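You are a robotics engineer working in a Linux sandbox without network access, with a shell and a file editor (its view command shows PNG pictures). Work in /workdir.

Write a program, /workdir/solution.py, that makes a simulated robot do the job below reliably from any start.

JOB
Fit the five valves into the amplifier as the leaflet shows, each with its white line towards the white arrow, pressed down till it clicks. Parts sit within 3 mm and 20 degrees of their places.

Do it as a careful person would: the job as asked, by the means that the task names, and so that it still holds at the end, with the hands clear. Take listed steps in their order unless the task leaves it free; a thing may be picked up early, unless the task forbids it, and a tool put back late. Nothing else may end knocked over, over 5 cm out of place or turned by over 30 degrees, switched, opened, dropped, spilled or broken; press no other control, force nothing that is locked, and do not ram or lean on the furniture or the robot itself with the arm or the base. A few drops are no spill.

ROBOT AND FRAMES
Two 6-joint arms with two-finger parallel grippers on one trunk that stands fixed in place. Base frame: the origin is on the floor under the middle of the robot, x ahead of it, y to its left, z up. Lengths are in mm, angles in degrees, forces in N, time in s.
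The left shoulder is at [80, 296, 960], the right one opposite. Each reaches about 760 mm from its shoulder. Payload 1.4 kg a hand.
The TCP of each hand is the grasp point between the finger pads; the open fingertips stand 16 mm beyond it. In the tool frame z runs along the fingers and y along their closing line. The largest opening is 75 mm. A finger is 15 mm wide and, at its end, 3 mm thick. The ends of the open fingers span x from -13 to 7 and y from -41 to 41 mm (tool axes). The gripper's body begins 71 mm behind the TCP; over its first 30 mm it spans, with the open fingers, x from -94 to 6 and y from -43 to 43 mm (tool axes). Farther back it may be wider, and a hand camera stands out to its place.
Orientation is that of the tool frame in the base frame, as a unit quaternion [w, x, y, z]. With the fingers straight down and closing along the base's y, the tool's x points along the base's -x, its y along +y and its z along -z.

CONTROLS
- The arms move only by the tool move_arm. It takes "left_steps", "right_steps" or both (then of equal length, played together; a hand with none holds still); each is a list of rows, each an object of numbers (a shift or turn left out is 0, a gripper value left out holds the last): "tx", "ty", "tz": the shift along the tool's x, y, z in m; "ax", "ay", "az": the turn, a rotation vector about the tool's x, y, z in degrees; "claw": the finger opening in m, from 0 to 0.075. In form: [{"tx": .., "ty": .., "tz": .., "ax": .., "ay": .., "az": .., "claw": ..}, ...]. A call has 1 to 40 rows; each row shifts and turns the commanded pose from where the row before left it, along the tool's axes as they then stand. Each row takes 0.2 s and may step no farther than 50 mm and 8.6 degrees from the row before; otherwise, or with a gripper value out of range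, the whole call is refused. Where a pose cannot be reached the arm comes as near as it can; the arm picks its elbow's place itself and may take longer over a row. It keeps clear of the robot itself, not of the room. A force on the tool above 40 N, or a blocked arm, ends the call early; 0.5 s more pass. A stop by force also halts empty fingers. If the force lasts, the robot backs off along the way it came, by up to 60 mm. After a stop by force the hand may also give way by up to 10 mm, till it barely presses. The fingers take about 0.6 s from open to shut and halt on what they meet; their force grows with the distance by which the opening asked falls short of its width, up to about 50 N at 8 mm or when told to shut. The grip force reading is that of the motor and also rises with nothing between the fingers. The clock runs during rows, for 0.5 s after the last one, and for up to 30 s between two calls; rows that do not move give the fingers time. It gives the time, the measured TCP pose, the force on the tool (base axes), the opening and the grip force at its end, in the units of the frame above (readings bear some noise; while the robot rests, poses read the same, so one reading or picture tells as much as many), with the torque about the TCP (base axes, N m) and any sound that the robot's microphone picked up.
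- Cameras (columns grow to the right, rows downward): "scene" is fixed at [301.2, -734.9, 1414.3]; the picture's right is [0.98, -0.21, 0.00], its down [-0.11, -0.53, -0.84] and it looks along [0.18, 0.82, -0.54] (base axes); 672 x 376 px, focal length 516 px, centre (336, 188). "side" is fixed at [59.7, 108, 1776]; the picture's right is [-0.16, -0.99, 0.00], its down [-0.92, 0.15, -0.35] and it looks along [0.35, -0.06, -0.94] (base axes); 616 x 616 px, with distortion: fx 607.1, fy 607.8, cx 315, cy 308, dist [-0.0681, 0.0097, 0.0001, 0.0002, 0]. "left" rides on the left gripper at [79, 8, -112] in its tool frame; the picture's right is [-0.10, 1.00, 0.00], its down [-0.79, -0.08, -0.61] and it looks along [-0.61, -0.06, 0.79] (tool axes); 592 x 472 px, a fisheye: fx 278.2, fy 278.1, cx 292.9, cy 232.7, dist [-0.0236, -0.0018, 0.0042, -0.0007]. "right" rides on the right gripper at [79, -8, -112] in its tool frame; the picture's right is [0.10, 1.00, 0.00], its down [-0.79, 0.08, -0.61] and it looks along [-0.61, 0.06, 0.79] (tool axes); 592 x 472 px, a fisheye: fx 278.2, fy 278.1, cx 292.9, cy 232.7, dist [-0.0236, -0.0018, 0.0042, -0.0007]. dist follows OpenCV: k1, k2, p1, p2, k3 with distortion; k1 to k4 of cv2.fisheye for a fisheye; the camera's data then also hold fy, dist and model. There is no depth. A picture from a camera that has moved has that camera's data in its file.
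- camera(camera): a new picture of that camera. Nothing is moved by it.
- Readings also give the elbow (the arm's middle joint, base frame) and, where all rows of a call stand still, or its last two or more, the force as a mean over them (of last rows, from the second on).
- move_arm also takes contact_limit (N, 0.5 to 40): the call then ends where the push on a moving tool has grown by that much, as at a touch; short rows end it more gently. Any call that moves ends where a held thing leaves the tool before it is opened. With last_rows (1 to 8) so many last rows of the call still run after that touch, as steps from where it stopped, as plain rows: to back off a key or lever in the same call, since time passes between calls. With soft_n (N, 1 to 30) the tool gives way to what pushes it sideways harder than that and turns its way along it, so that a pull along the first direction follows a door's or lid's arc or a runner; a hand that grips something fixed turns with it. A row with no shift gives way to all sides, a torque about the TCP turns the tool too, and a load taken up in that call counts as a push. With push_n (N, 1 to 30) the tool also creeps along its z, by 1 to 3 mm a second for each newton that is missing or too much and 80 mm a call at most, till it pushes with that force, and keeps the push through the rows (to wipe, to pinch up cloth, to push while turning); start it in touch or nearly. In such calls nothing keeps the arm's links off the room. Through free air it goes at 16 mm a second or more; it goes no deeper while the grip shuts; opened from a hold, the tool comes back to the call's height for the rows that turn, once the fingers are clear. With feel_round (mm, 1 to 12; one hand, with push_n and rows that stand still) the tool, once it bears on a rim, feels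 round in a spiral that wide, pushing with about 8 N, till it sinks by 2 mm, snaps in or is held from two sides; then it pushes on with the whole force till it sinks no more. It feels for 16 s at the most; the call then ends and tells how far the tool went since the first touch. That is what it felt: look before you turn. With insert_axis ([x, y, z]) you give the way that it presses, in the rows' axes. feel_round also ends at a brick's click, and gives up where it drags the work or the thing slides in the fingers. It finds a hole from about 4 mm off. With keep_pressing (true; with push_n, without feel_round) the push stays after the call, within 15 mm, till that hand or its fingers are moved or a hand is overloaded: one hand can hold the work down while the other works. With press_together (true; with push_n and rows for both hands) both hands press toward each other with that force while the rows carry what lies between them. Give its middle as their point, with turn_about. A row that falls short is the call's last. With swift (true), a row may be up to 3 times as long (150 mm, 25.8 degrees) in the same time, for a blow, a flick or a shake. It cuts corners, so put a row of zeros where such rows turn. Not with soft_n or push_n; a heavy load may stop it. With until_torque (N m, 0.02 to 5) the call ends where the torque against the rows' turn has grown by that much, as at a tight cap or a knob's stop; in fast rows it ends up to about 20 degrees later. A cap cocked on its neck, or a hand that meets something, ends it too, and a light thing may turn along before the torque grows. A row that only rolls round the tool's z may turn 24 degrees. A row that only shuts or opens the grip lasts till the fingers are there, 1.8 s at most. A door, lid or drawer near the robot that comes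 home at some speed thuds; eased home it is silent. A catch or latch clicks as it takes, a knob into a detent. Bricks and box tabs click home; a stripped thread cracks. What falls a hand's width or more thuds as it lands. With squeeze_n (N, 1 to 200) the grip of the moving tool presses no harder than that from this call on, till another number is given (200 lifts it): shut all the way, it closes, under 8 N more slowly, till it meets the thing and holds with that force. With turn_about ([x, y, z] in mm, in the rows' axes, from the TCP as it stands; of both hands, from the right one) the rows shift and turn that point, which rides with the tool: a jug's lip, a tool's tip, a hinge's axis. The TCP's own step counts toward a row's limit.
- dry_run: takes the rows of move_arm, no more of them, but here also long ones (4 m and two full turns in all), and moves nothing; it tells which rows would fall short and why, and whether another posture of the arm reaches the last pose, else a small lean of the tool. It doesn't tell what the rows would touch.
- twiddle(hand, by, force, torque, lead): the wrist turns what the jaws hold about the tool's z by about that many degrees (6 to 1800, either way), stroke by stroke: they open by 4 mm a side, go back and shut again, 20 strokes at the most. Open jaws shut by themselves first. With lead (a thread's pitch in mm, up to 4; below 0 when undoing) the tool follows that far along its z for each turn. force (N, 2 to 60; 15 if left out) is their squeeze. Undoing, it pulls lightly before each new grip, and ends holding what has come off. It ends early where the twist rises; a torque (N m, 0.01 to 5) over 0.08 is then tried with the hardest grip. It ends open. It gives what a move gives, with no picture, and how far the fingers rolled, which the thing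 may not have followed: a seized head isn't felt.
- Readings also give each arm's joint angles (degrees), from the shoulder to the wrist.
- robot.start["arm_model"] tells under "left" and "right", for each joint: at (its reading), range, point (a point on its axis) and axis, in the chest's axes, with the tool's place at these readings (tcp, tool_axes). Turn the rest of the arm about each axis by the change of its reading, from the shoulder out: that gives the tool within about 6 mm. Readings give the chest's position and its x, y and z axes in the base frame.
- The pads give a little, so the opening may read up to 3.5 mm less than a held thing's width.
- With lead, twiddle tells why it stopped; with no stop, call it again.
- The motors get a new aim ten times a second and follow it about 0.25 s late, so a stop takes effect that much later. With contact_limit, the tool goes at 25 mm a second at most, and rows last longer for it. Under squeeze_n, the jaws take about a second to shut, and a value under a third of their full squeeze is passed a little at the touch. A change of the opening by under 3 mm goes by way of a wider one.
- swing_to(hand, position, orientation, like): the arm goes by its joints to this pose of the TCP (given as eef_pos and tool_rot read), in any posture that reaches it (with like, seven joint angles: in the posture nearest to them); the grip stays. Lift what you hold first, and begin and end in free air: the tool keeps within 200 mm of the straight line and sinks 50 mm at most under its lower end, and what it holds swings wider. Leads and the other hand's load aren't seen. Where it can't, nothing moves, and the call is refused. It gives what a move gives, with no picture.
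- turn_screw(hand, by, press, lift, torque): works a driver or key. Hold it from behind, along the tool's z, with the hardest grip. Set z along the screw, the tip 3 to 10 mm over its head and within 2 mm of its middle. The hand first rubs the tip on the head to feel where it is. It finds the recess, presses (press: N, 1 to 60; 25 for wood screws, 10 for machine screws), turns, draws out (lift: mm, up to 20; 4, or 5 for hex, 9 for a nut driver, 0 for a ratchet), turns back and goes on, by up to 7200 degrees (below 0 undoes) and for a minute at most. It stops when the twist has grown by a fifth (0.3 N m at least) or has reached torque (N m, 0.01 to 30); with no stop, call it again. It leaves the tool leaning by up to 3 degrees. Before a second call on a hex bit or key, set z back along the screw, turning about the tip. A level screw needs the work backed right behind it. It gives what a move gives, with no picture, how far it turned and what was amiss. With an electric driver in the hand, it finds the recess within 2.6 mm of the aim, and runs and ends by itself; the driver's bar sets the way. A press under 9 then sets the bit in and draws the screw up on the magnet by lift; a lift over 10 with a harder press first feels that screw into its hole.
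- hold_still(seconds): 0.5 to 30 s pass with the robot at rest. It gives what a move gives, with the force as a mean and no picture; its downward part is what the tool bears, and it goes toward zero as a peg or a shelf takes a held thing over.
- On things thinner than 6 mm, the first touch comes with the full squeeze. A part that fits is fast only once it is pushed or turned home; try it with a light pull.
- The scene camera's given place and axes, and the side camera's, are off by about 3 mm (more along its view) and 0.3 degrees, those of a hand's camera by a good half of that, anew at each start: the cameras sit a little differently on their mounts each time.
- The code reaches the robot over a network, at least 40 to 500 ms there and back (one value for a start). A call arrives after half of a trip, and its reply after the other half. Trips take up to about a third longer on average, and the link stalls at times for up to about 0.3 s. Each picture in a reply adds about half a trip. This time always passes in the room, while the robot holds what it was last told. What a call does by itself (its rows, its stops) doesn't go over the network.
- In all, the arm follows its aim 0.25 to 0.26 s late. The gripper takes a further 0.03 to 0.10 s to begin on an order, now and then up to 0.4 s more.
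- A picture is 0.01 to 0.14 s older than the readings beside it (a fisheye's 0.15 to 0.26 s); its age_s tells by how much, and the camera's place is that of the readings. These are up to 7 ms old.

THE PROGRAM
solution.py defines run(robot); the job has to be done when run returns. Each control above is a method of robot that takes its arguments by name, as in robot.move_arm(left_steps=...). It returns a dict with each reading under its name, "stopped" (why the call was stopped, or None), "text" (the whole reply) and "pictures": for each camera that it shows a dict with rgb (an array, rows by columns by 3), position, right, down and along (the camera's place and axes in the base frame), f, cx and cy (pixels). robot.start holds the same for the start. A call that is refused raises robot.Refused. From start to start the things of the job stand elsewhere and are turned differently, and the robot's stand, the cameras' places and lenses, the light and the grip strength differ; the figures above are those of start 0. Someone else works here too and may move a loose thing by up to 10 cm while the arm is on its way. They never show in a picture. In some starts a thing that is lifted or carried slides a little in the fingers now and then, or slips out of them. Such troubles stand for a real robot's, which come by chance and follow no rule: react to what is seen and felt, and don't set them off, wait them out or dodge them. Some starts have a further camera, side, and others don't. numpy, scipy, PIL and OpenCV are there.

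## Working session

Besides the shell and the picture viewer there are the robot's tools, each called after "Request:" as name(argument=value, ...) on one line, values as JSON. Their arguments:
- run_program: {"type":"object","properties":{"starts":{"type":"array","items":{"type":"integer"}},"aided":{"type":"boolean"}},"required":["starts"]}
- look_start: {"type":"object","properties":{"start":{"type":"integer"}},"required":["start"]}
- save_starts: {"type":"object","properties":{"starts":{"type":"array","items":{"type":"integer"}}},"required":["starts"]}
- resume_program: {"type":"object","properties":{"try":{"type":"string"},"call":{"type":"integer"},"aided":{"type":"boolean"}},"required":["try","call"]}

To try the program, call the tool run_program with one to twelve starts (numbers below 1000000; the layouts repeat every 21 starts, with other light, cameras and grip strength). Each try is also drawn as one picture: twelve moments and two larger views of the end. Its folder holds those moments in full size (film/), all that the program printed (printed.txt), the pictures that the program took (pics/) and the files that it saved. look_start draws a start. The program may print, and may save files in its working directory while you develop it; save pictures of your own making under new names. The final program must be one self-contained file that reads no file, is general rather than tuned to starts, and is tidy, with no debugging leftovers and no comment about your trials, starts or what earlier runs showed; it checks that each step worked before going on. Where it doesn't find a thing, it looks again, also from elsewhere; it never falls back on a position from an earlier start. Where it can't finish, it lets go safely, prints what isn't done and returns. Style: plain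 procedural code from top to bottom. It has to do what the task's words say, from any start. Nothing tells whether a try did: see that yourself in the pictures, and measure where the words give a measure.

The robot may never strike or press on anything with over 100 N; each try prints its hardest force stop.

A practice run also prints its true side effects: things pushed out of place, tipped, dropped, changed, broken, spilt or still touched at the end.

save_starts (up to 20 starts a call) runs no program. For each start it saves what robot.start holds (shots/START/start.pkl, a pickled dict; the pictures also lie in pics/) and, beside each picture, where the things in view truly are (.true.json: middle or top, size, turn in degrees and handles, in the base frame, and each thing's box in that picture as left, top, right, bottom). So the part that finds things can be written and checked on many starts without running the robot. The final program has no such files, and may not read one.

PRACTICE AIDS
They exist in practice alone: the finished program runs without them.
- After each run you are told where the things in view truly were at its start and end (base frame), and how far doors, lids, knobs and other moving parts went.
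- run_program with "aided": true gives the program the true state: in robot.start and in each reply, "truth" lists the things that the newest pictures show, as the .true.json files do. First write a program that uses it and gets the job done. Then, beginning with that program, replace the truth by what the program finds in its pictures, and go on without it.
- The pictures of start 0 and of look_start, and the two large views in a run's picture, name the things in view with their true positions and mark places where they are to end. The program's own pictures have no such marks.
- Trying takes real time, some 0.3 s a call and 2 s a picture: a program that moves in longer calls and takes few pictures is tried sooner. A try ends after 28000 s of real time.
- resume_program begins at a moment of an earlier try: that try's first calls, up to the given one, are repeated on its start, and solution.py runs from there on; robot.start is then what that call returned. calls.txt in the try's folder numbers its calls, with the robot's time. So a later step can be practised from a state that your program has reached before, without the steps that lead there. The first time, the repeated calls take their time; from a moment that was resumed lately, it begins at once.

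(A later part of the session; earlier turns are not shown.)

```bash
cd /workdir; cat src/e_plan.py src/f_see.py
```

```text
# ---------------------------------------------------------------- planning

AZIMUTHS, TILTS = np.arange(-180, 180, 10), (20, 25, 30, 35, 40, 45, 50, 55, 60)
SPOTS = [(x, y) for x in (-120, -175) for y in (-70, 10, 90)]  # free table in front of the sockets
HANDLING = 8  # the cost of setting a valve down and picking it up again


def standing(valve):
    return valve["axis"][2] > 0.7


def middle(valve):
    return valve["foot"] + valve["axis"] * SHAPE[valve["kind"]]["height"] / 2


def other(arm):
    return JOB["arms"][arm["hand"] == "left"]


def seated_valves():
    amp = JOB["amp"]
    return [dict(kind=ORDER[i], foot=on_amp(amp, (0, SOCKET_Y[i], CHASSIS)), axis=UP, seated=True)
            for i in range(amp["filled"] if amp else 0)]


def resting_valves():
    return seated_valves() + [valve for valve in JOB["valves"] if all(valve is not arm["load"] for arm in JOB["arms"])]


def floor_at(places):
    """The height of what a valve would rest on at places: the table, the rack or the chassis."""
    floor = np.full(len(places), TABLE)
    for thing, centre, half, top in ((JOB["rack"], (0, 0), (75, 95), RACK_TOP), (JOB["amp"], (22, 0), (62, 125), CHASSIS)):
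        if thing:
            floor[np.all(np.abs((places - thing["xy"]) @ rz(thing["yaw"])[:2, :2] - centre) < half, 1)] = top
    return floor


def obstacles(without=None, stray=0):
    """Rounded blocks standing on the table, as rows of (x, y, yaw, half length, half width, rounding, top).
    Loose valves are widened by stray, in case they have been moved."""
    rows = [(0, 0, 0, 135, 380, 0, 900)]
    if JOB["amp"]:
        for x, half_x, half_y, top in ((22, 76, 126, 825), (70, 28, 126, 872), (330, 180, 230, 1080)):
            rows.append((*on_amp(JOB["amp"], (x, 0, 0))[:2], JOB["amp"]["yaw"], half_x, half_y, 0, top))
    if JOB["rack"]:
        rows.append((*JOB["rack"]["xy"], JOB["rack"]["yaw"], 75, 95, 0, RACK_TOP))
    for valve in resting_valves():
        if valve is not without:
            height, radius = SHAPE[valve["kind"]]["height"], SHAPE[valve["kind"]]["radius"]
            half, top = (0, valve["foot"][2] + height - 3) if standing(valve) else (height / 2 - 8, middle(valve)[2] + radius)
            rows.append((*middle(valve)[:2], bearing(valve["axis"]), half, 0, radius + stray * (not valve["seated"]), top))
    return np.array(rows, float)


def hand_points(arm, opening):
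    """The hand as rows of (x, y, z, radius) in the tool frame."""
    fingers = np.vstack([finger_points(opening, side, 6) for side in (1, -1)])
    body = [(x, y, z, 5) for x in (-90, -65, -40, -20, 2) for z, half in ((-75, 60), (-105, 72))
            for y in np.linspace(-half, half, 7)]
    camera = [(x, 8 * SIDE[arm["hand"]], -118, 20 if x == 79 else 12) for x in (25, 50, 79)]
    return np.vstack([np.c_[fingers, np.zeros(len(fingers))], body, camera, (-44, 0, -166, 45)])


def load_points(arm):
    if arm["load"] is None:
        return np.zeros((0, 4))
    shape, (foot, axis, _) = SHAPE[arm["load"]["kind"]], arm["grasp"]
    return np.array([(*(foot + z * axis), shape["radius"]) for z in np.linspace(10, shape["height"] - 10, 5)])


def clearance(points, p, R, things):
    """The least gap between balls that ride with a pose and the table or the things on it."""
    x, y, z = (points[:, :3] @ R.T + p).T[..., None]
    x, y, (c, s, _) = x - things[:, 0], y - things[:, 1], heading(things[:, 2]).T
    beside = np.hypot(np.maximum(np.abs(c * x + s * y) - things[:, 3], 0),
                      np.maximum(np.abs(c * y - s * x) - things[:, 4], 0)) - things[:, 5]
    gap = np.hypot(np.maximum(beside, 0), np.maximum(z - things[:, 6], 0)).min(1)
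    return min((gap - points[:, 3]).min(), 6 + 3 * (z[:, 0] - points[:, 3] - TABLE).min())


def pose_cost(arm, p, R, opening, things, least=7):
    """How awkward a pose is for joints and surroundings; infinite where it cannot be taken."""
    room = margin(joints_for(arm, p, R))
    if room >= 10:
        room = min(room, margin(joints_for(arm, p + 30 * UP, R)) + 3)
    gap = clearance(hand_points(arm, opening), p, R, things) if room >= 10 else -1
    if gap < least:
        return np.inf
    failed = sum(a is arm and np.linalg.norm(p - p0) < 50 and np.sum(R * R0) > 2.95 for a, p0, R0 in JOB["mishaps"])
    return (max(0, 24 - room) / 8) ** 2 + (max(0, least + 15 - gap) / 8) ** 2 + 5 * failed


def grasp_cost(arm, kind, centre, p, R, things, least=7):
    """The same for the open hand at a valve, whose middle its camera has to see."""
    cost = pose_cost(arm, p, R, open_width(kind), things, least)
    if cost < np.inf:
        gap = clearance(np.c_[np.linspace(p + R @ CAMERA, centre, 16)[:-2], np.zeros(14)], 0, np.eye(3), things)
        cost += (max(0, 14 - gap) / 5) ** 2 if gap > 3 else np.inf
    return cost


def open_width(kind):
    return min(75, SHAPE[kind]["width"] + 36)


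def upright_costs(kind, foot, things, socket=False):
    """The cost of holding an upright valve at a place, by arm, tilt and azimuth."""
    p, costs = foot + SHAPE[kind]["grip"] * UP, np.zeros((2, len(TILTS), len(AZIMUTHS)))
    for a, t, z in np.ndindex(costs.shape):
        arm, R = JOB["arms"][a], tool(AZIMUTHS[z], TILTS[t])
        if socket:
            # The camera must face the white line, the other hand needs room to look on from its side,
            # and the soft wrist needs room to lean into the push.
            aside = SIDE[arm["hand"]] * wrap(AZIMUTHS[z] - JOB["amp"]["yaw"])
            cost = pose_cost(arm, p, R, SHAPE[kind]["width"] + 6, things, least=0.5) if -55 <= aside <= 25 else np.inf
            if cost < np.inf:
                q = joints_for(arm, p, R)
                cost += (max(0, bend(arm, q, 15) - 14) / 2.5) ** 2 + (max(0, -30 - aside, aside + 5) / 10) ** 2
                cost += np.inf if margin(leaning(arm, q, 15)) < 8 else 0
            costs[a, t, z] = cost + (max(0, 32 - TILTS[t]) / 8) ** 2
        else:
            costs[a, t, z] = grasp_cost(arm, kind, foot + SHAPE[kind]["height"] / 2 * UP, p, R, things) + ((TILTS[t] - 42) / 20) ** 2
    return costs


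def free_spots(things, radius):
    spots = [on_amp(JOB["amp"], (x, y, TABLE)) for x, y in SPOTS]
    return [foot for foot in spots if clearance(np.array([(0, 0, 25, 0)]), foot, np.eye(3), things) > radius]


def onward_costs(places):
    """The cost of the best way on for a valve in the hand, by arm, tilt, lacking turn and azimuth."""
    best = np.min([costs for _, costs in places], 0)
    return np.min([np.roll(best, (turn, -turn), (2, 3)) for turn in range(len(AZIMUTHS))], 0)


def routes(valve, index):
    """Where an upright valve can go next, the socket first, each place with the cost of all the rest
    of the way: by arm, tilt, the turn that the valve still lacks there, and the hand's azimuth."""
    things, kind, seat = obstacles(valve), valve["kind"], socket_top(JOB["amp"], index)
    arrive = upright_costs(kind, np.r_[seat[:2], CHASSIS], things, socket=True)
    places = [(seat, arrive[:, :, None] + np.where(np.arange(len(AZIMUTHS)) == 0, 0, np.inf)[:, None])]
    spots = [(foot, upright_costs(kind, foot, things)[:, :, None]) for foot in free_spots(things, 35)]
    for _ in range(3):
        onward, places = onward_costs(places), places[:1]
        for foot, costs in spots:
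            rest = np.minimum((costs + onward).min((0, 1, 3)), 200)
            rest += np.clip(np.maximum(np.roll(rest, 1), np.roll(rest, -1)) - rest, 0, 10) / 2
            places.append((foot, HANDLING + costs + rest[:, None]))
    return places


def lacking_turn(line):
    """The steps of azimuth by which a white line has to be turned to face the arrow."""
    return round((JOB["amp"]["yaw"] + 180 - bearing(line)) / 10) % len(AZIMUTHS)


def plan_upright(valve, places):
    """The cost, arm and tool attitude for picking up a standing valve."""
    onward = np.minimum(onward_costs(places)[:, :, lacking_turn(valve["line"])], 300)
    costs = upright_costs(valve["kind"], valve["foot"], obstacles(valve)) + onward
    a, t, z = np.unravel_index(costs.argmin(), costs.shape)
    return costs.min(), JOB["arms"][a], tool(AZIMUTHS[z], TILTS[t])


def plan_carry(arm, places):
    """Which of the places the held valve goes to upright, and the way its line is to face there."""
    _, axis, line = arm["grasp"]
    R, n = true_pose(arm)[1], len(AZIMUTHS)
    R = align(R @ axis, UP) @ R
    a, t = int(arm["hand"] == "right"), np.argmin(np.abs(np.degrees(np.arccos(-R[2, 2])) - TILTS))
    z, lacking = round((azimuth_of(R) - AZIMUTHS[0]) / 10), lacking_turn(R @ line)
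    cost, turn, i = min((costs[a, t, (lacking - turn) % n, (z + turn) % n], turn, i)
                        for i, (_, costs) in enumerate(places) for turn in range(n))
    return (i, heading(bearing(R @ line) + 10 * turn)) if cost < np.inf else (None, None)


def grip_point(valve):
    p = valve["foot"] + valve["axis"] * SHAPE[valve["kind"]]["grip"]
    if not standing(valve):
        p += (23 - SHAPE[valve["kind"]]["lying"][0]) * UP
    return p


def plan_lying(valve):
    """The cost, arm and tool attitude for picking up a lying valve, and where to lay it down again, as
    (middle, direction), if no hand can take it where it lies in the one way that lets it be stood up."""
    things, kind = obstacles(valve), valve["kind"]
    ahead = SHAPE[kind]["grip"] - SHAPE[kind]["height"] / 2

    def cost(arm, centre, direction, flip, tilt):
        floor = floor_at(centre[None, :2])[0]
        p, higher = np.r_[(centre + ahead * heading(direction))[:2], floor + 23], things[things[:, 6] > floor + 15]
        return grasp_cost(arm, kind, np.r_[centre[:2], p[2]], p, tool(direction + flip, tilt), higher, least=6) + (tilt / 40) ** 2

    beds = [(min(max(cost(arm, foot, direction + off, 0, -30) for off in (-8, 8)) for arm in JOB["arms"]), i, direction, foot)
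            for i, foot in enumerate(free_spots(things, 65)) for direction in AZIMUTHS]
    beds = sorted(bed for bed in beds if bed[0] < np.inf)[:40]
    options, here = [(np.inf, None, None, None)], (middle(valve), bearing(valve["axis"]))
    for arm in JOB["arms"]:
        options.append((cost(arm, *here, 0, -30), arm, tool(here[1], -30), None))
        for flip in (0, 180):
            for tilt in range(-30, 51, 8):
                first = cost(arm, *here, flip, tilt) + HANDLING
                options += [(first + cost(arm, foot, direction, flip, tilt) + rest, arm, tool(here[1] + flip, tilt), (foot, direction))
                            for rest, _, direction, foot in beds if first < np.inf]
    return min(options, key=lambda option: option[0])


def hands_apart(arm, p, R):
    """The gap between a hand at this pose and the other hand, where that holds a valve."""
    if other(arm)["load"] is None:
        return np.inf
    a, b, (there, attitude) = hand_points(arm, 75), hand_points(other(arm), 50), true_pose(other(arm))
    distances = np.linalg.norm((a[:, :3] @ R.T + p)[:, None] - (b[:, :3] @ attitude.T + there), axis=2)
    return (distances - a[:, 3:] - b[:, 3]).min()


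def view_pose(arm, target, azimuth, distance, tilt):
    """A pose near the wanted one from which the hand's camera has the target in the clear part of its picture."""
    things, least, best = obstacles(), np.inf, None
    around = [valve for valve in resting_valves() if np.hypot(*(middle(valve) - target)[:2]) > 25]
    changes = np.array(list(product(range(-90, 91, 10), range(-14, 22, 7), (0, 30, 60), (0, -35, 35))))
    for cost, turn, lean, back, squint in sorted(zip(((changes / (15, 7, 35, 25)) ** 2).sum(1), *changes.T)):
        if cost >= least:
            break
        eye = target - (distance + back) * tool(azimuth + turn, tilt + lean) @ (-0.26, 0, 0.966)
        R = tool(azimuth + turn + squint, tilt + lean)
        p = eye - R @ CAMERA
        cost += 12 * any(covers(eye, v, target, 12) and (target - middle(v)) @ (target - eye) > 0 for v in around)
        cost += pose_cost(arm, p, R, 75, things, least=12) if hands_apart(arm, p, R) > 50 else np.inf
        if cost < least:
            least, best = cost, (p, R)
    return best


# ---------------------------------------------------------------- looking

def picture_of(arm):
    picture = JOB["robot"].camera(camera=arm["hand"])["pictures"][arm["hand"]]
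    (p0, R0), (p, R) = read_pose(arm), true_pose(arm)
    cam = moved(develop(picture, p0, R0, reading(arm, "gripper_width")), p - p0, spin_of(R @ R0.T), p0)
    there, attitude = true_pose(other(arm))
    parts = [part @ attitude.T + there for part in hand_parts(reading(other(arm), "gripper_width"))]
    hide(cam, [part for part in parts if ((part - cam["p"]) @ cam["R"][:, 2]).min() > 0])
    return dict(cam, tcp=p, placed=False)


def place_camera(arm, cam):
    """With the amplifier in plain view, correct the camera's and the hand's pose by it, and note the sighting."""
    amp, known = JOB["amp"], len(arm["sightings"]) > 2
    eye = min((cam["p"] - socket_top(amp, i) for i in range(len(ORDER))), key=np.linalg.norm)
    telling = np.linalg.norm(eye) < np.clip(2.4 * eye[2], 230, 340)  # from afar or low down, distance is misjudged
    if known and not telling and not other(arm)["load"]:
        return cam
    valves = resting_valves() + [dict(a["load"], foot=held_pose(a)[0], axis=held_pose(a)[1]) for a in JOB["arms"] if a["load"]]
    fitted, quality = register(cam, amp, valves, 15 if arm["shift"].any() else 35 if len(arm["sightings"]) > 1 else 60)
    if quality < 0.5 or (known and np.linalg.norm(fitted["tcp"] - cam["tcp"]) > 20):
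        return cam
    arm["shift"] = arm["shift"] + fitted["tcp"] - cam["tcp"]
    arm["twist"] = fitted["R"] @ cam["R"].T @ arm["twist"]
    if fitted["share"] > 0.5 and (telling or not known) and not arm["pressing"]:
        q, (p, R), back = read_joints(arm), true_pose(arm), rz(-amp["yaw"])
        arm["sightings"] = [s for s in arm["sightings"] if np.abs(s[0] - q).max() > 8]
        arm["sightings"].append((q, back @ (p - (*amp["xy"], 0)), back @ R))
    return dict(fitted, placed=True)


def look(arm):
    return place_camera(arm, picture_of(arm))


def look_at(arm, target, azimuth, distance, tilt):
    """Take the hand to a view of the target; None if it cannot get there."""
    if JOB["amp"]:
        calibrate()
    pose = view_pose(arm, target, azimuth, distance, tilt)
    if pose is None or not (other(arm)["load"] or park(other(arm))) or not travel(arm, *pose):
        return None
    return look(arm) if JOB["amp"] else picture_of(arm)


def find_amp(filled):
    """Find the sockets with the right hand's camera, then learn from them where both hands really are."""
    left, right = JOB["arms"]
    for x, y, azimuth in ((580, -100, 15), (540, -160, 0), (640, -60, 25), (520, 0, 40), (600, -260, 0), (460, -100, 15)):
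        JOB["amp"] = None
        for arm in JOB["arms"]:
            arm.update(sightings=[], offsets=np.zeros(9), shift=np.zeros(3), twist=np.eye(3))
        cam = look_at(right, np.array([x, y, 820.0]), azimuth, 310, 25)
        if cam is None:
            continue
        JOB["amp"] = dict(spot_amp(cam), filled=filled)
        if place_camera(right, cam)["placed"] and right["sightings"]:
            break
    else:
        return False
    for arm, socket, azimuth, distance, tilt in ((right, 2, 35, 240, 45), (right, 2, -10, 260, 35), (left, 1, -30, 290, 30),
                                                 (left, 1, -50, 240, 45), (left, 1, -10, 270, 42)):
        look_at(arm, socket_top(JOB["amp"], socket), JOB["amp"]["yaw"] + azimuth, distance, tilt)
    return all(arm["sightings"] for arm in JOB["arms"])


def amp_in_place():
    views = (look_at(JOB["arms"][1], socket_top(JOB["amp"], 2), JOB["amp"]["yaw"] + turn, 260, 35) for turn in (15, -10, 35))
    return any(cam and cam["placed"] for cam in views)


def survey():
    """Look over the table from several places for the rack and the valves that are not yet seated."""
    left, right = JOB["arms"]
    views = [(left, 20, 230, -20), (left, 20, 430, 10), (left, -140, 430, -15), (left, -140, 230, 10), (right, -130, 40, 20)]
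    grid = np.mgrid[-270:220:4, -330:640:4].reshape(2, -1).T
    grid = grid[(grid[:, 0] < np.where(np.abs(grid[:, 1]) < 135, 30, 140)) | (grid[:, 1] > 230)]
    seated, cams, sightings = seated_valves(), [], []
    for turn in (0, 25, -25):
        fresh = [look_at(arm, on_amp(JOB["amp"], (x, y, 790)), JOB["amp"]["yaw"] + azimuth + turn, 350, 25)
                 for arm, x, y, azimuth in views + [(right, -80, -150, 0), (left, -40, 80, -35)] * bool(turn)]
        fresh = [cam for cam in fresh if cam]
        cams += fresh
        JOB["rack"] = spot_rack(cams) if cams else None
        places = on_amp(JOB["amp"], np.c_[grid, np.full(len(grid), 790)])
        for cam in fresh:
            for kind in set(ORDER[len(seated):]):
                sightings += spot_valves(cam, kind, places[np.linalg.norm(places - cam["p"], axis=1) < 480, :2])
        valves = agreed_valves(sightings, seated)
        if len(valves) == len(ORDER):
            break
    JOB.update(valves=valves[len(seated):], surveyed=True)


def see_valve(cam, valve, reach, depth):
    """Find a resting valve again, up to reach across and depth along the camera's ray from where it was,
    and note what shows of its white line."""
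    kind, half = valve["kind"], SHAPE[valve["kind"]]["height"] / 2
    across, upwards, ray = view_axes(cam, middle(valve))
    # What seems higher in the picture is farther away rather than off its floor.
    away = upwards * (reach, reach, min(reach, 9)) * (reach, reach, min(reach, 9))
    tall = np.sqrt(away @ upwards)
    shifts = np.array([a * across + b * away / tall ** 2 for a in np.arange(-reach, reach + 1, 2) for b in np.arange(-tall, tall + 1, 2)])
    axes = UP[None] if standing(valve) else lying_axes(kind, bearing(valve["axis"]) + np.arange(-12, 13, 6))
    scores = np.array([rough_scores(cam, kind, middle(valve) - half * axis + shifts, axis) for axis in axes])
    way, i = np.unravel_index((scores - 0.0015 * np.linalg.norm(shifts, axis=1)).argmax(), scores.shape)
    found = fit_resting(cam, kind, middle(valve) - half * axes[way] + shifts[i], axes[way], depth)
    if found["score"] < 0.27:
        return False
    valve.update(foot=found["foot"], axis=found["axis"])
    lines, evidence = line_evidence(cam, kind, valve["foot"], valve["axis"])
    if evidence.max() > SHAPE[kind]["plain"]:
        valve.update(line=lines[evidence.argmax()], sure=True)
    elif not valve["sure"]:
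        # Not being plain to see, the line faces away; only from above does its end on the top show well.
        weight = 1 if ray @ valve["axis"] < -0.85 else 0.3
        valve["hints"] = valve["hints"] + weight * evidence - 0.15 * np.maximum(-lines @ ray, 0.4)
        valve["line"] = lines[valve["hints"].argmax()]
    return True


def in_plain_view(cam, valve):
    points = valve["foot"] + np.linspace(0, SHAPE[valve["kind"]]["height"], 5)[:, None] * valve["axis"]
    return (np.linalg.norm(middle(valve) - cam["p"]) < 330 and sample(cam["clear"], project(cam, points)[None]).min() > 0.99
            and not any(covers(cam["p"], v, points).any() for v in resting_valves() if v is not valve))


def inspect(arm, valve, azimuth, from_top):
    """Take a close look at a valve and its neighbours; False if they are not where they were."""
    for turn in (0, 30, -30):
        cam = look_at(arm, middle(valve), azimuth + turn, 215, 34 - abs(turn) / 4)
        if cam and see_valve(cam, valve, 24, 3) and wrong_colour(cam, valve) < 0.15:
            break
    else:
        return False
    others = [v for v in JOB["valves"] if v is not valve and in_plain_view(cam, v)]
    if not all([see_valve(cam, v, 20, 3) for v in others]) and not JOB["surveyed"]:
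        return False
    if from_top and standing(valve) and not valve["sure"]:
        cam = look_at(arm, grip_point(valve), azimuth, 190, 5)
        if cam:
            see_valve(cam, valve, 12, 1)
    return True


def holding(arm):
    return arm["load"] is not None and reading(arm, "gripper_width") > 0.5 * SHAPE[arm["load"]["kind"]]["width"]


def held_pose(arm):
    p, R = true_pose(arm)
    foot, axis, line = arm["grasp"]
    return p + R @ foot, R @ axis, R @ line


def note_grasp(arm, foot, axis, line):
    p, R = true_pose(arm)
    arm["grasp"] = ((foot - p) @ R, axis @ R, unit(line - (line @ axis) * axis) @ R)


def see_load(arm, watched=False):
    """Measure how the valve sits in the fingers, where it may have slid; False if it is not seen there.
    One camera judges distance and forward lean poorly, so these are kept unless the other hand's looks on too."""
    if not holding(arm):
        return False
    cams, kind = [look(arm)], arm["load"]["kind"]
    if watched and cams[0]["placed"]:
        cams += [cam for cam in [look(other(arm))] if cam["placed"]]
    (foot, axis, line), (x, y, z) = held_pose(arm), true_pose(arm)[1].T
    views, free = view_axes(cams[0], true_pose(arm)[0]), 2 if len(cams) > 1 else 0.4
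    kept = fit_valve(cams, kind, foot, axis, views * [[1.5], [1.5], [free]], views * [[1.3 * free], [2], [2]], line)
    slid = fit_valve(cams, kind, foot, axis, np.array([6 * x, 1.5 * y, 6 * z]), np.array([x, 8 * y, z]), line)
    foot, axis, fitted_line, score = slid if slid[3] > kept[3] + 0.06 / len(cams) ** 2 else kept
    if score < 0.2:
        return False
    lines, evidence = line_evidence(cams[0], kind, foot, axis)
    if evidence.max() > SHAPE[kind]["plain"]:
        line, arm["load"]["sure"] = lines[evidence.argmax()], True
    elif kind != "small" and facing(cams[0], foot, axis, line) > 0.75:
        line, arm["load"]["sure"] = -line, False
    note_grasp(arm, foot, axis, fitted_line if fitted_line @ line > 0.98 else line)
    return True


def sits_home(arm, valve):
    """Whether a valve that has been let go is seen to stand right down in its socket, turned the right way."""
    verdict = True
    for turn in (None, 0, 25):
        cam = look(arm) if turn is None else look_at(arm, middle(valve), JOB["amp"]["yaw"] + turn, 200, 40)
        if cam and cam["placed"]:
            foot, _, line, score = fit_valve([cam], valve["kind"], valve["foot"], UP, np.diag((0.6, 0.6, 3)), np.eye(3), valve["line"])
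            verdict = score > 0.25 and foot[2] < CHASSIS + 3 and line @ valve["line"] > 0.95
            if verdict:
                break
    return verdict
```

```bash
cd /workdir; cat src/g_act.py src/h_run.py; cat exp/dbg.py; cat sm.sh; cat ed.py
```

```text
# ---------------------------------------------------------------- handling

def carry_pose(arm, foot, axis, line):
    """The tool's pose at which the held valve has this foot, axis and line."""
    held_foot, held_axis, held_line = arm["grasp"]
    frame = np.array([line, np.cross(axis, line), axis]).T
    R = frame @ np.array([held_line, np.cross(held_axis, held_line), held_axis])
    return foot - R @ held_foot, R


def relax(arm):
    """Aim at where the arm is, so that it presses on nothing."""
    command(arm, [read_joints(arm) + arm["trim"]])
    arm["pressing"] = False


def touch_down(arm, farthest):
    """Sink by small steps until the hand stays behind."""
    p, R = true_pose(arm)
    for depth in range(2, farthest, 2):
        if not command(arm, [sinking(arm, p - depth * UP, R)], rest=2) or true_pose(arm)[0][2] > p[2] - depth + 7:
            break
    relax(arm)


def let_go(arm, opening):
    """Open the fingers and rise clear of the valve."""
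    shape, arm["load"] = SHAPE[arm["load"]["kind"]], None
    set_opening(arm, opening)
    rise(arm, 35 + shape["height"] - shape["grip"], pace=6)


def pick_up(arm, valve, attitude):
    """Lower the open fingers round a valve that has just been seen, centre them by sight, shut them and lift."""
    shape, upright, planned = SHAPE[valve["kind"]], standing(valve), bearing(valve["axis"])

    def grip_pose():
        turn = align(UP, valve["axis"]) if upright else rz(bearing(valve["axis"]) - planned)
        return grip_point(valve), turn @ attitude

    set_opening(arm, open_width(valve["kind"]))
    p, R = grip_pose()
    hover = 26 + (shape["height"] - shape["grip"] if upright else shape["radius"])
    if not (park(other(arm)) and travel(arm, p + hover * UP, R) and see_valve(look(arm), valve, 12, 1.5)):
        return False
    for gap in (14, 5, 0, 0, 0, 0, 0, 0):
        p, R = grip_pose()
        if np.all(np.abs((p - true_pose(arm)[0]) @ R) < (3, 1.3, 3)):
            break
        if not glide(arm, p + gap * UP, R, tries=2):
            return False
        see_valve(look(arm), valve, 4, 0.4)
    if np.linalg.norm(p - true_pose(arm)[0]) > 6:
        return False
    note_grasp(arm, valve["foot"], valve["axis"], valve["line"])
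    set_opening(arm, 0)
    arm["load"], JOB["surveyed"] = valve, False
    if not (holding(arm) and rise(arm, 12, pace=3) and rise(arm, 20)):
        return False
    if true_pose(arm)[0][2] < p[2] + 10:
        relax(arm)
        let_go(arm, shape["width"] + 14)
        return False
    return see_load(arm)


def put_down(arm, foot, axis, line):
    """Set the held valve on the table, and leave it there."""
    valve = arm["load"]
    if not travel(arm, *carry_pose(arm, foot + 28 * UP, axis, line)):
        return False
    for gap in (18, 10):
        see_load(arm)
        seen = held_pose(arm)[2]
        line = line if seen @ line > 0.95 else unit(seen - (seen @ axis) * axis)
        if not (holding(arm) and glide(arm, *carry_pose(arm, foot + gap * UP, axis, line), tries=2)):
            return False
    touch_down(arm, 44)
    valve.update(foot=np.r_[held_pose(arm)[0][:2], foot[2]], axis=axis, line=line, hints=0)
    let_go(arm, open_width(valve["kind"]))
    return True


def land(arm, seat, line):
    """Steer the held valve by sight until its pins rest in the mouth of a socket."""
    depth, attitude = 0, None
    for _ in range(36):
        if not see_load(arm, watched=True):
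            return False
        foot, axis, seen = held_pose(arm)
        if seen @ line < 0.8 or axis[2] < 0.94:
            return False
        off, gap, square = np.hypot(*(foot - seat)[:2]), foot[2] - seat[2], axis[2] > 0.9985 and seen @ line > 0.993
        if gap < -2 and off < 3 or square and off < 2 and gap < 0.6 + depth / 4:
            return True
        if attitude is None or not square:
            attitude = carry_pose(arm, seat, UP, line)[1]
        over = seat - attitude @ arm["grasp"][0]
        if square and gap < 10 and off < 2:
            depth += 1.5
            moved_on = glide(arm, over - depth * UP, attitude, pace=2.5)
        elif gap < 3:
            depth, moved_on = 0, rise(arm, 8 - gap, pace=3)
        else:
            depth, moved_on = 0, glide(arm, over + max(6.5, gap / 2.2) * UP, attitude, tries=2)
        if not moved_on:
            return False
    return False


def press(arm, p, R, force):
    """Lean down on the held valve with a force, keeping the hand over p at the attitude R."""
    arm["pressing"] = True
    return command(arm, [leaning(arm, sinking(arm, np.r_[p[:2], true_pose(arm)[0][2] - 1], R), force)])


def press_home(arm, seat, line):
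    """Press on the valve harder and harder, for as long as it stands in the socket's mouth, until it clicks."""
    p, R = carry_pose(arm, seat, UP, line)
    for force in (1, 3, 5, 7, 9):
        if not press(arm, p, R, force) or JOB["clicked"]:
            return
    see_load(arm, watched=True)
    foot = held_pose(arm)[0]
    if holding(arm) and foot[2] < seat[2] - 1.5 and np.hypot(*(foot - seat)[:2]) < 3:
        # Forces that the arm cannot hold for long are passed in one go.
        for force in [force for force in range(11, 21, 2) if bend(arm, read_joints(arm), force) < 16] + [24]:
            if not press(arm, *carry_pose(arm, seat, UP, line), force) or JOB["clicked"]:
                return


def insert(arm, index):
    """Set the held valve into its socket, with the other hand's camera looking on, and press it home."""
    valve, seat, arrow = arm["load"], socket_top(JOB["amp"], index), JOB["amp"]["yaw"] + 180

    def ease(turn):
        return min(margin(joints_for(arm, *carry_pose(arm, seat + 8 * UP, UP, heading(arrow + turn)))), 16) - abs(turn) / 5

    line = heading(arrow + max(range(-8, 9, 2), key=ease))
    if not travel(arm, *carry_pose(arm, seat + 26 * UP, UP, line)):
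        return False
    for aside in (70, 55, 85):
        cam = look_at(other(arm), seat + 15 * UP, azimuth_of(true_pose(arm)[1]) + SIDE[arm["hand"]] * aside, 250, 36)
        if cam and cam["placed"]:
            break
    else:
        if not look(arm)["placed"]:
            return False
    JOB["clicked"] = False
    for _ in range(5):
        if not land(arm, seat, line):
            return False
        press_home(arm, seat, line)
        relax(arm)
        if JOB["clicked"]:
            valve.update(foot=np.r_[seat[:2], CHASSIS], axis=UP, line=line)
            let_go(arm, reading(arm, "gripper_width") + 12)
            if not sits_home(arm, valve):
                return False
            JOB["valves"] = [v for v in JOB["valves"] if v is not valve]
            JOB["amp"]["filled"] = index + 1
            return True
        if see_load(arm, watched=True) and held_pose(arm)[0][2] > seat[2] - 3:
            rise(arm, seat[2] + 9 - held_pose(arm)[0][2], pace=3)
    return False


def plan(valve, places):
    return (*plan_upright(valve, places), None) if standing(valve) else plan_lying(valve)


def lay_down(arm, centre, direction):
    """Lay the held valve on its side, its middle over a place and its top towards a direction."""
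    kind, (_, held_axis, held_line) = arm["load"]["kind"], held_pose(arm)
    axis, swing = lying_axes(kind, direction), rz(direction - bearing(held_axis))
    return put_down(arm, resting_feet(kind, centre[None, :2], axis)[0], axis, align(swing @ held_axis, axis) @ swing @ held_line)


def advance(valve, index):
    """Handle a valve once: into its socket if it is due and a hand can turn it right on the way, else nearer to that."""
    arm = min(JOB["arms"], key=lambda a: np.linalg.norm(middle(valve) - shoulder(a)))
    azimuth = bearing(middle(valve) - shoulder(arm))
    for first_look in (True, False):
        if not inspect(arm, valve, azimuth, from_top=first_look):
            return False
        places, looker = routes(valve, index), arm
        cost, arm, attitude, bed = plan(valve, places)
        if cost == np.inf or arm is looker:
            break
        azimuth = azimuth_of(attitude) if standing(valve) else bearing(middle(valve) - shoulder(arm))
    upright = standing(valve)
    if cost == np.inf:
        return False
    if not pick_up(arm, valve, attitude):
        JOB["mishaps"].append((arm, grip_point(valve), attitude))
        return False
    calibrate()
    if bed:
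        return lay_down(arm, *bed)
    first = 0 if upright and valve["sure"] and index == JOB["amp"]["filled"] else 1
    i, line = plan_carry(arm, places[first:])
    if i is None:
        return False
    foot = places[i + first][0]
    pose = carry_pose(arm, foot, UP, line)
    done = insert(arm, index) if i + first == 0 else put_down(arm, foot, UP, line)
    if not done:
        JOB["mishaps"].append((arm, *pose))
    return done


def free_hand(arm):
    """After a setback: put down whatever the hand still holds, and take it up out of the way."""
    if holding(arm):
        park(other(arm))
        rise(arm, 30, pace=4)
        see_load(arm)
    if holding(arm):
        valve, (_, axis, line) = arm["load"], held_pose(arm)
        places = routes(valve, ORDER.index(valve["kind"]))[1:]
        i, turned = plan_carry(arm, places)
        if i is None or not put_down(arm, places[i][0], UP, turned):
            spots = free_spots(obstacles(valve), 35) or [on_amp(JOB["amp"], (-150, -150, TABLE))]
            spot = max(spots, key=lambda foot: margin(joints_for(arm, *carry_pose(arm, foot, axis, line))))
            lift = SHAPE[valve["kind"]]["radius"] * np.hypot(*axis[:2]) + SHAPE[valve["kind"]]["height"] * max(0, -axis[2])
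            if holding(arm) and not put_down(arm, spot + lift * UP, axis, line):
                touch_down(arm, 200)
    if arm["load"] is not None:
        let_go(arm, reading(arm, "gripper_width") + 14)
    if true_pose(arm)[0][2] < 920:
        rise(arm, 930 - true_pose(arm)[0][2], pace=6)
    set_opening(arm, 75)


# ---------------------------------------------------------------- the job

def next_valve(index, setbacks):
    """The valve to handle next and its socket: one of the kind that is due, or one that stands in its way."""
    def effort(valve):
        cost = upright_costs(valve["kind"], valve["foot"], obstacles(valve)).min() if standing(valve) else plan_lying(valve)[0] + 10
        return cost + np.linalg.norm(valve["foot"] - on_amp(JOB["amp"], (-150, 0, TABLE))) / 50

    loose = JOB["valves"]
    due = sorted(((effort(v), i) for i, v in enumerate(loose) if v["kind"] == ORDER[index]))
    free = [loose[i] for cost, i in due if cost < np.inf]
    if free or not due:
        return (free[setbacks // 3 % len(free)] if free else None), index
    wanted = loose[due[setbacks % len(due)][1]]
    near = [v for v in loose if v["kind"] != wanted["kind"] and np.linalg.norm(middle(v) - middle(wanted)) < 170 and effort(v) < np.inf]
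    valve = min(near, key=lambda v: np.linalg.norm(middle(v) - middle(wanted)), default=wanted)
    return valve, index if valve is wanted else len(ORDER) - 1 - ORDER[::-1].index(valve["kind"])


def fill_socket(index):
    """Work at one socket until its valve is seated, or too much has gone wrong."""
    setbacks = 0
    for _ in range(20):
        valve, socket = next_valve(index, setbacks)
        if valve is None or not advance(valve, socket):
            setbacks += 1 if valve else 3
            for arm in JOB["arms"]:
                free_hand(arm)
            if setbacks > 8 or not (amp_in_place() or find_amp(index)):
                break
            survey()
        elif JOB["amp"]["filled"] > index:
            return True
    return False


def begin(robot):
    JOB.update(robot=robot, readings=robot.start, amp=None, rack=None, valves=[], mishaps=[], clicked=False, surveyed=False)
    JOB["arms"] = [dict(hand=hand, offsets=np.zeros(9), shift=np.zeros(3), twist=np.eye(3), trim=np.array([0, -0.2, 0, -0.15, 0, 0]),
                        sightings=[], load=None, adrift=False, pressing=False) for hand in SIDE]
    for arm in JOB["arms"]:
        arm["aim"] = read_pose(arm)


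def run(robot):
    begin(robot)
    if not find_amp(0):
        print("Not done: the amplifier's sockets were not found, so no valve is fitted.")
        return
    survey()
    for index in range(len(ORDER)):
        if not fill_socket(index):
            print("Not done: no valve is fitted in", ", ".join(f"V{i + 1}" for i in range(index, len(ORDER))))
            break
    else:
        print("All five valves have clicked home.")
    for arm in JOB["arms"]:
        park(arm)


# ======== development hooks (not part of the final program)
import re, pickle, builtins, traceback, time
np.set_printoptions(precision=1, suppress=True, linewidth=200)
_F = open('log.txt', 'w'); _LOG = []; _TRUTH = {}; _DEPTH = [0]
def say(*a): builtins.print('%6.1f' % JOB['readings']['time_s'], ' ' * _DEPTH[0], *a, file=_F, flush=True)
_KN = {'small': 'small', 'brown': 'power', 'tall ': 'rectifier'}
def _note(r):
    _TRUTH['last'] = r.get('truth') or []
def true_valve(kind, centre):
    T = [t for t in _TRUTH.get('last', []) if t['name'].endswith('valve') and _KN[t['name'][:5]] == kind]
    return min(T, key=lambda t: np.linalg.norm(np.array(t['centre']) - centre + amp_error())) if T else None
def amp_error():
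    if 'amp' not in _TRUTH or not JOB['amp']: return np.zeros(3)
    return np.r_[JOB['amp']['xy'] - _TRUTH['amp'], 0]
def to_world(p):
    return on_amp(JOB['amp'], np.array(p) - (*_TRUTH['amp'], 0))
class _Spy:
    def __init__(s, robot): s.r = robot; s.start = robot.start; s.Refused = robot.Refused; _note(robot.start)
    def __getattr__(s, name):
        def f(**k):
            r = getattr(s.r, name)(**k)
            if name == 'camera':
                _note(r); _TRUTH['picture'] = r['pictures'][k['camera']]
                for t in _TRUTH['last']:
                    if t['name'] == 'valve amplifier': _TRUTH['amp'] = np.array(t['centre'][:2]) - (22.7, 0)
            else:
                if r.get('stopped'): say('STOP', r['stopped'])
                if r.get('heard'): say('HEARD', r['heard'])
                odd = [l for l in r['text'].splitlines() if not re.match(r'(time_s|left_|right_|chest|heard|truth|left joints allow|right joints allow)', l)]
                if odd and odd != _TRUTH.get('odd'): say('TEXT', name, ' | '.join(odd)[:600])
                _TRUTH['odd'] = odd
            return r
        return f
def _record(arm, cam):
    fr = [f.name for f in traceback.extract_stack() if not f.name.startswith('_') and f.name not in ('look', 'run', '<module>')][-3:]
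    pic = dict(_TRUTH['picture']); rgb = pic.pop('rgb')
    _LOG.append(dict(n=len(_LOG), by=fr, hand=arm['hand'], png=cv2.imencode('.png', rgb)[1], pic=pic, read=read_pose(arm), opening=reading(arm, 'gripper_width'),
        p=cam['p'], R=cam['R'], tcp=cam['tcp'], rot=true_pose(arm)[1], placed=cam['placed'], share=cam.get('share'), amp=dict(JOB['amp']) if JOB['amp'] else None, trueamp=_TRUTH.get('amp'),
        truth=[t for t in _TRUTH['last'] if 'valve' in t['name']], load=arm['load'] and arm['load']['kind'], grasp=arm.get('grasp'), t=JOB['readings']['time_s'],
        valves=[{k: v[k] for k in ('kind', 'foot', 'axis', 'line', 'seated')} for v in JOB['valves']], filled=JOB['amp'] and JOB['amp']['filled'], rack=JOB['rack']))
_register = register
def register(cam, amp, valves, reach):
    c, q = _register(cam, amp, valves, reach)
    _TRUTH['reg'] = 'reg%d q%.2f s%.2f %s %s' % (reach, q, c.get('share', 0), c['tcp'] - cam['tcp'], spin_of(c['R'] @ cam['R'].T))
    return c, q
_place_camera = place_camera
def place_camera(arm, cam):
    _TRUTH['reg'] = ''
    c = _place_camera(arm, cam); _record(arm, c); say('pic', len(_LOG) - 1, arm['hand'][0], c['tcp'], _TRUTH['reg']); return c
def _short(x):
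    if isinstance(x, dict): return x.get('hand') or (x['kind'], x['foot']) if 'hand' in x or 'kind' in x else '.'
    if isinstance(x, np.ndarray) and x.shape == (3, 3): return 'az%.0f/t%.0f' % (wrap(bearing(x[:, 1]) - 90), np.degrees(np.arccos(-x[2, 2])))
    if isinstance(x, (tuple, list)): return [_short(y) for y in x] if len(x) < 5 else '..'
    if isinstance(x, np.ndarray): return str(x) if x.size < 7 else '..'
    return round(float(x), 1) if isinstance(x, float) else x
def _trace(name):
    g = globals()[name]
    def _f(*a, **k):
        say(name, *[_short(x) for x in a]); _DEPTH[0] += 1
        try: r = g(*a, **k)
        finally: _DEPTH[0] -= 1
        if r is not True and r is not None: say(name, '->', _short(r))
        if name == 'survey': say('VALVES', [(v['kind'][:2], middle(v).round().tolist(), 's' if standing(v) else 'L') for v in JOB['valves']], JOB['rack'])
        return r
    globals()[name] = _f
_fit_valve = fit_valve
def fit_valve(*a, **k):
    r = _fit_valve(*a, **k); _TRUTH.setdefault('scores', []).append(round(float(r[3]), 2)); return r
def _vs(kind, foot, axis, line):
    c = foot + axis * SHAPE[kind]['height'] / 2; t = true_valve(kind, c)
    if not t or 'amp' not in _TRUTH: return ''
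    return 'err %s tilt %d z %d dyaw %s' % (c - to_world(t['centre']), t['tilt'], t['foot_top_z'][0], '?' if line is None else round(wrap(bearing(line) - t['yaw'] + 90 - JOB['amp']['yaw'])))
_see_load, _see_valve = see_load, see_valve
def see_load(arm, watched=False):
    _TRUTH['scores'] = []; r = _see_load(arm, watched)
    if not arm['load']: return r
    f, a, l = held_pose(arm)
    say('load' if r else 'LOAD FAILED', f - socket_top(JOB['amp'], min(JOB['amp']['filled'], 4)), 'ax', np.degrees(a[:2]), 'ln %.0f' % wrap(bearing(l) - 180 - JOB['amp']['yaw']), _TRUTH['scores'], 'g', arm['grasp'][0], 'w', reading(arm, 'gripper_width'), _vs(arm['load']['kind'], f, a, l))
    return r
def see_valve(cam, valve, reach, depth):
    _TRUTH['scores'] = []; r = _see_valve(cam, valve, reach, depth)
    say('see' if r else 'SEE FAILED', valve['kind'][:2], valve['foot'], np.degrees(valve['axis'][:2]), _TRUTH['scores'], valve['sure'], _vs(valve['kind'], valve['foot'], valve['axis'], valve['line']))
    return r
_run = run
def run(robot):
    for n in ('find_amp amp_in_place survey advance inspect plan plan_carry pick_up put_down touch_down insert land press_home let_go free_hand sits_home fill_socket').split():
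        if n in globals(): _trace(n)
    _g = press
    def _p(arm, p, R, force):
        r = _g(arm, p, R, force); say('press', force, 'bend %.0f' % np.linalg.norm(spin_of(arm['aim'][1] @ read_pose(arm)[1].T)), true_pose(arm)[0] - p, spin_of(true_pose(arm)[1] @ R.T), reading(arm, 'ft_force')); return r
    globals()['press'] = _p
    t0 = time.time()
    try: _run(_Spy(robot))
    except Exception: builtins.print(traceback.format_exc()[-900:]); say(traceback.format_exc())
    say('END real', round(time.time() - t0), [a['offsets'] for a in JOB['arms']], JOB['amp'])
    pickle.dump(_LOG, open('log.pkl', 'wb'))
#!/bin/bash
# short summary of a run's log
for d in "$@"; do echo "== $d"; grep -nE 'advance \(|-> False|plan ->|FAILED|STOP|TEXT|HEARD|Traceback|END' runs/$d/log.txt | sed -E 's/array|np\.(int|float)64//g; s/ +/ /g' | cut -c1-${W:-150}; done
def sub(p, *pairs):
    s=open(p).read()
    for a,b in pairs:
        assert s.count(a)==1,(p,a,s.count(a))
        s=s.replace(a,b)
    open(p,'w').write(s)
```

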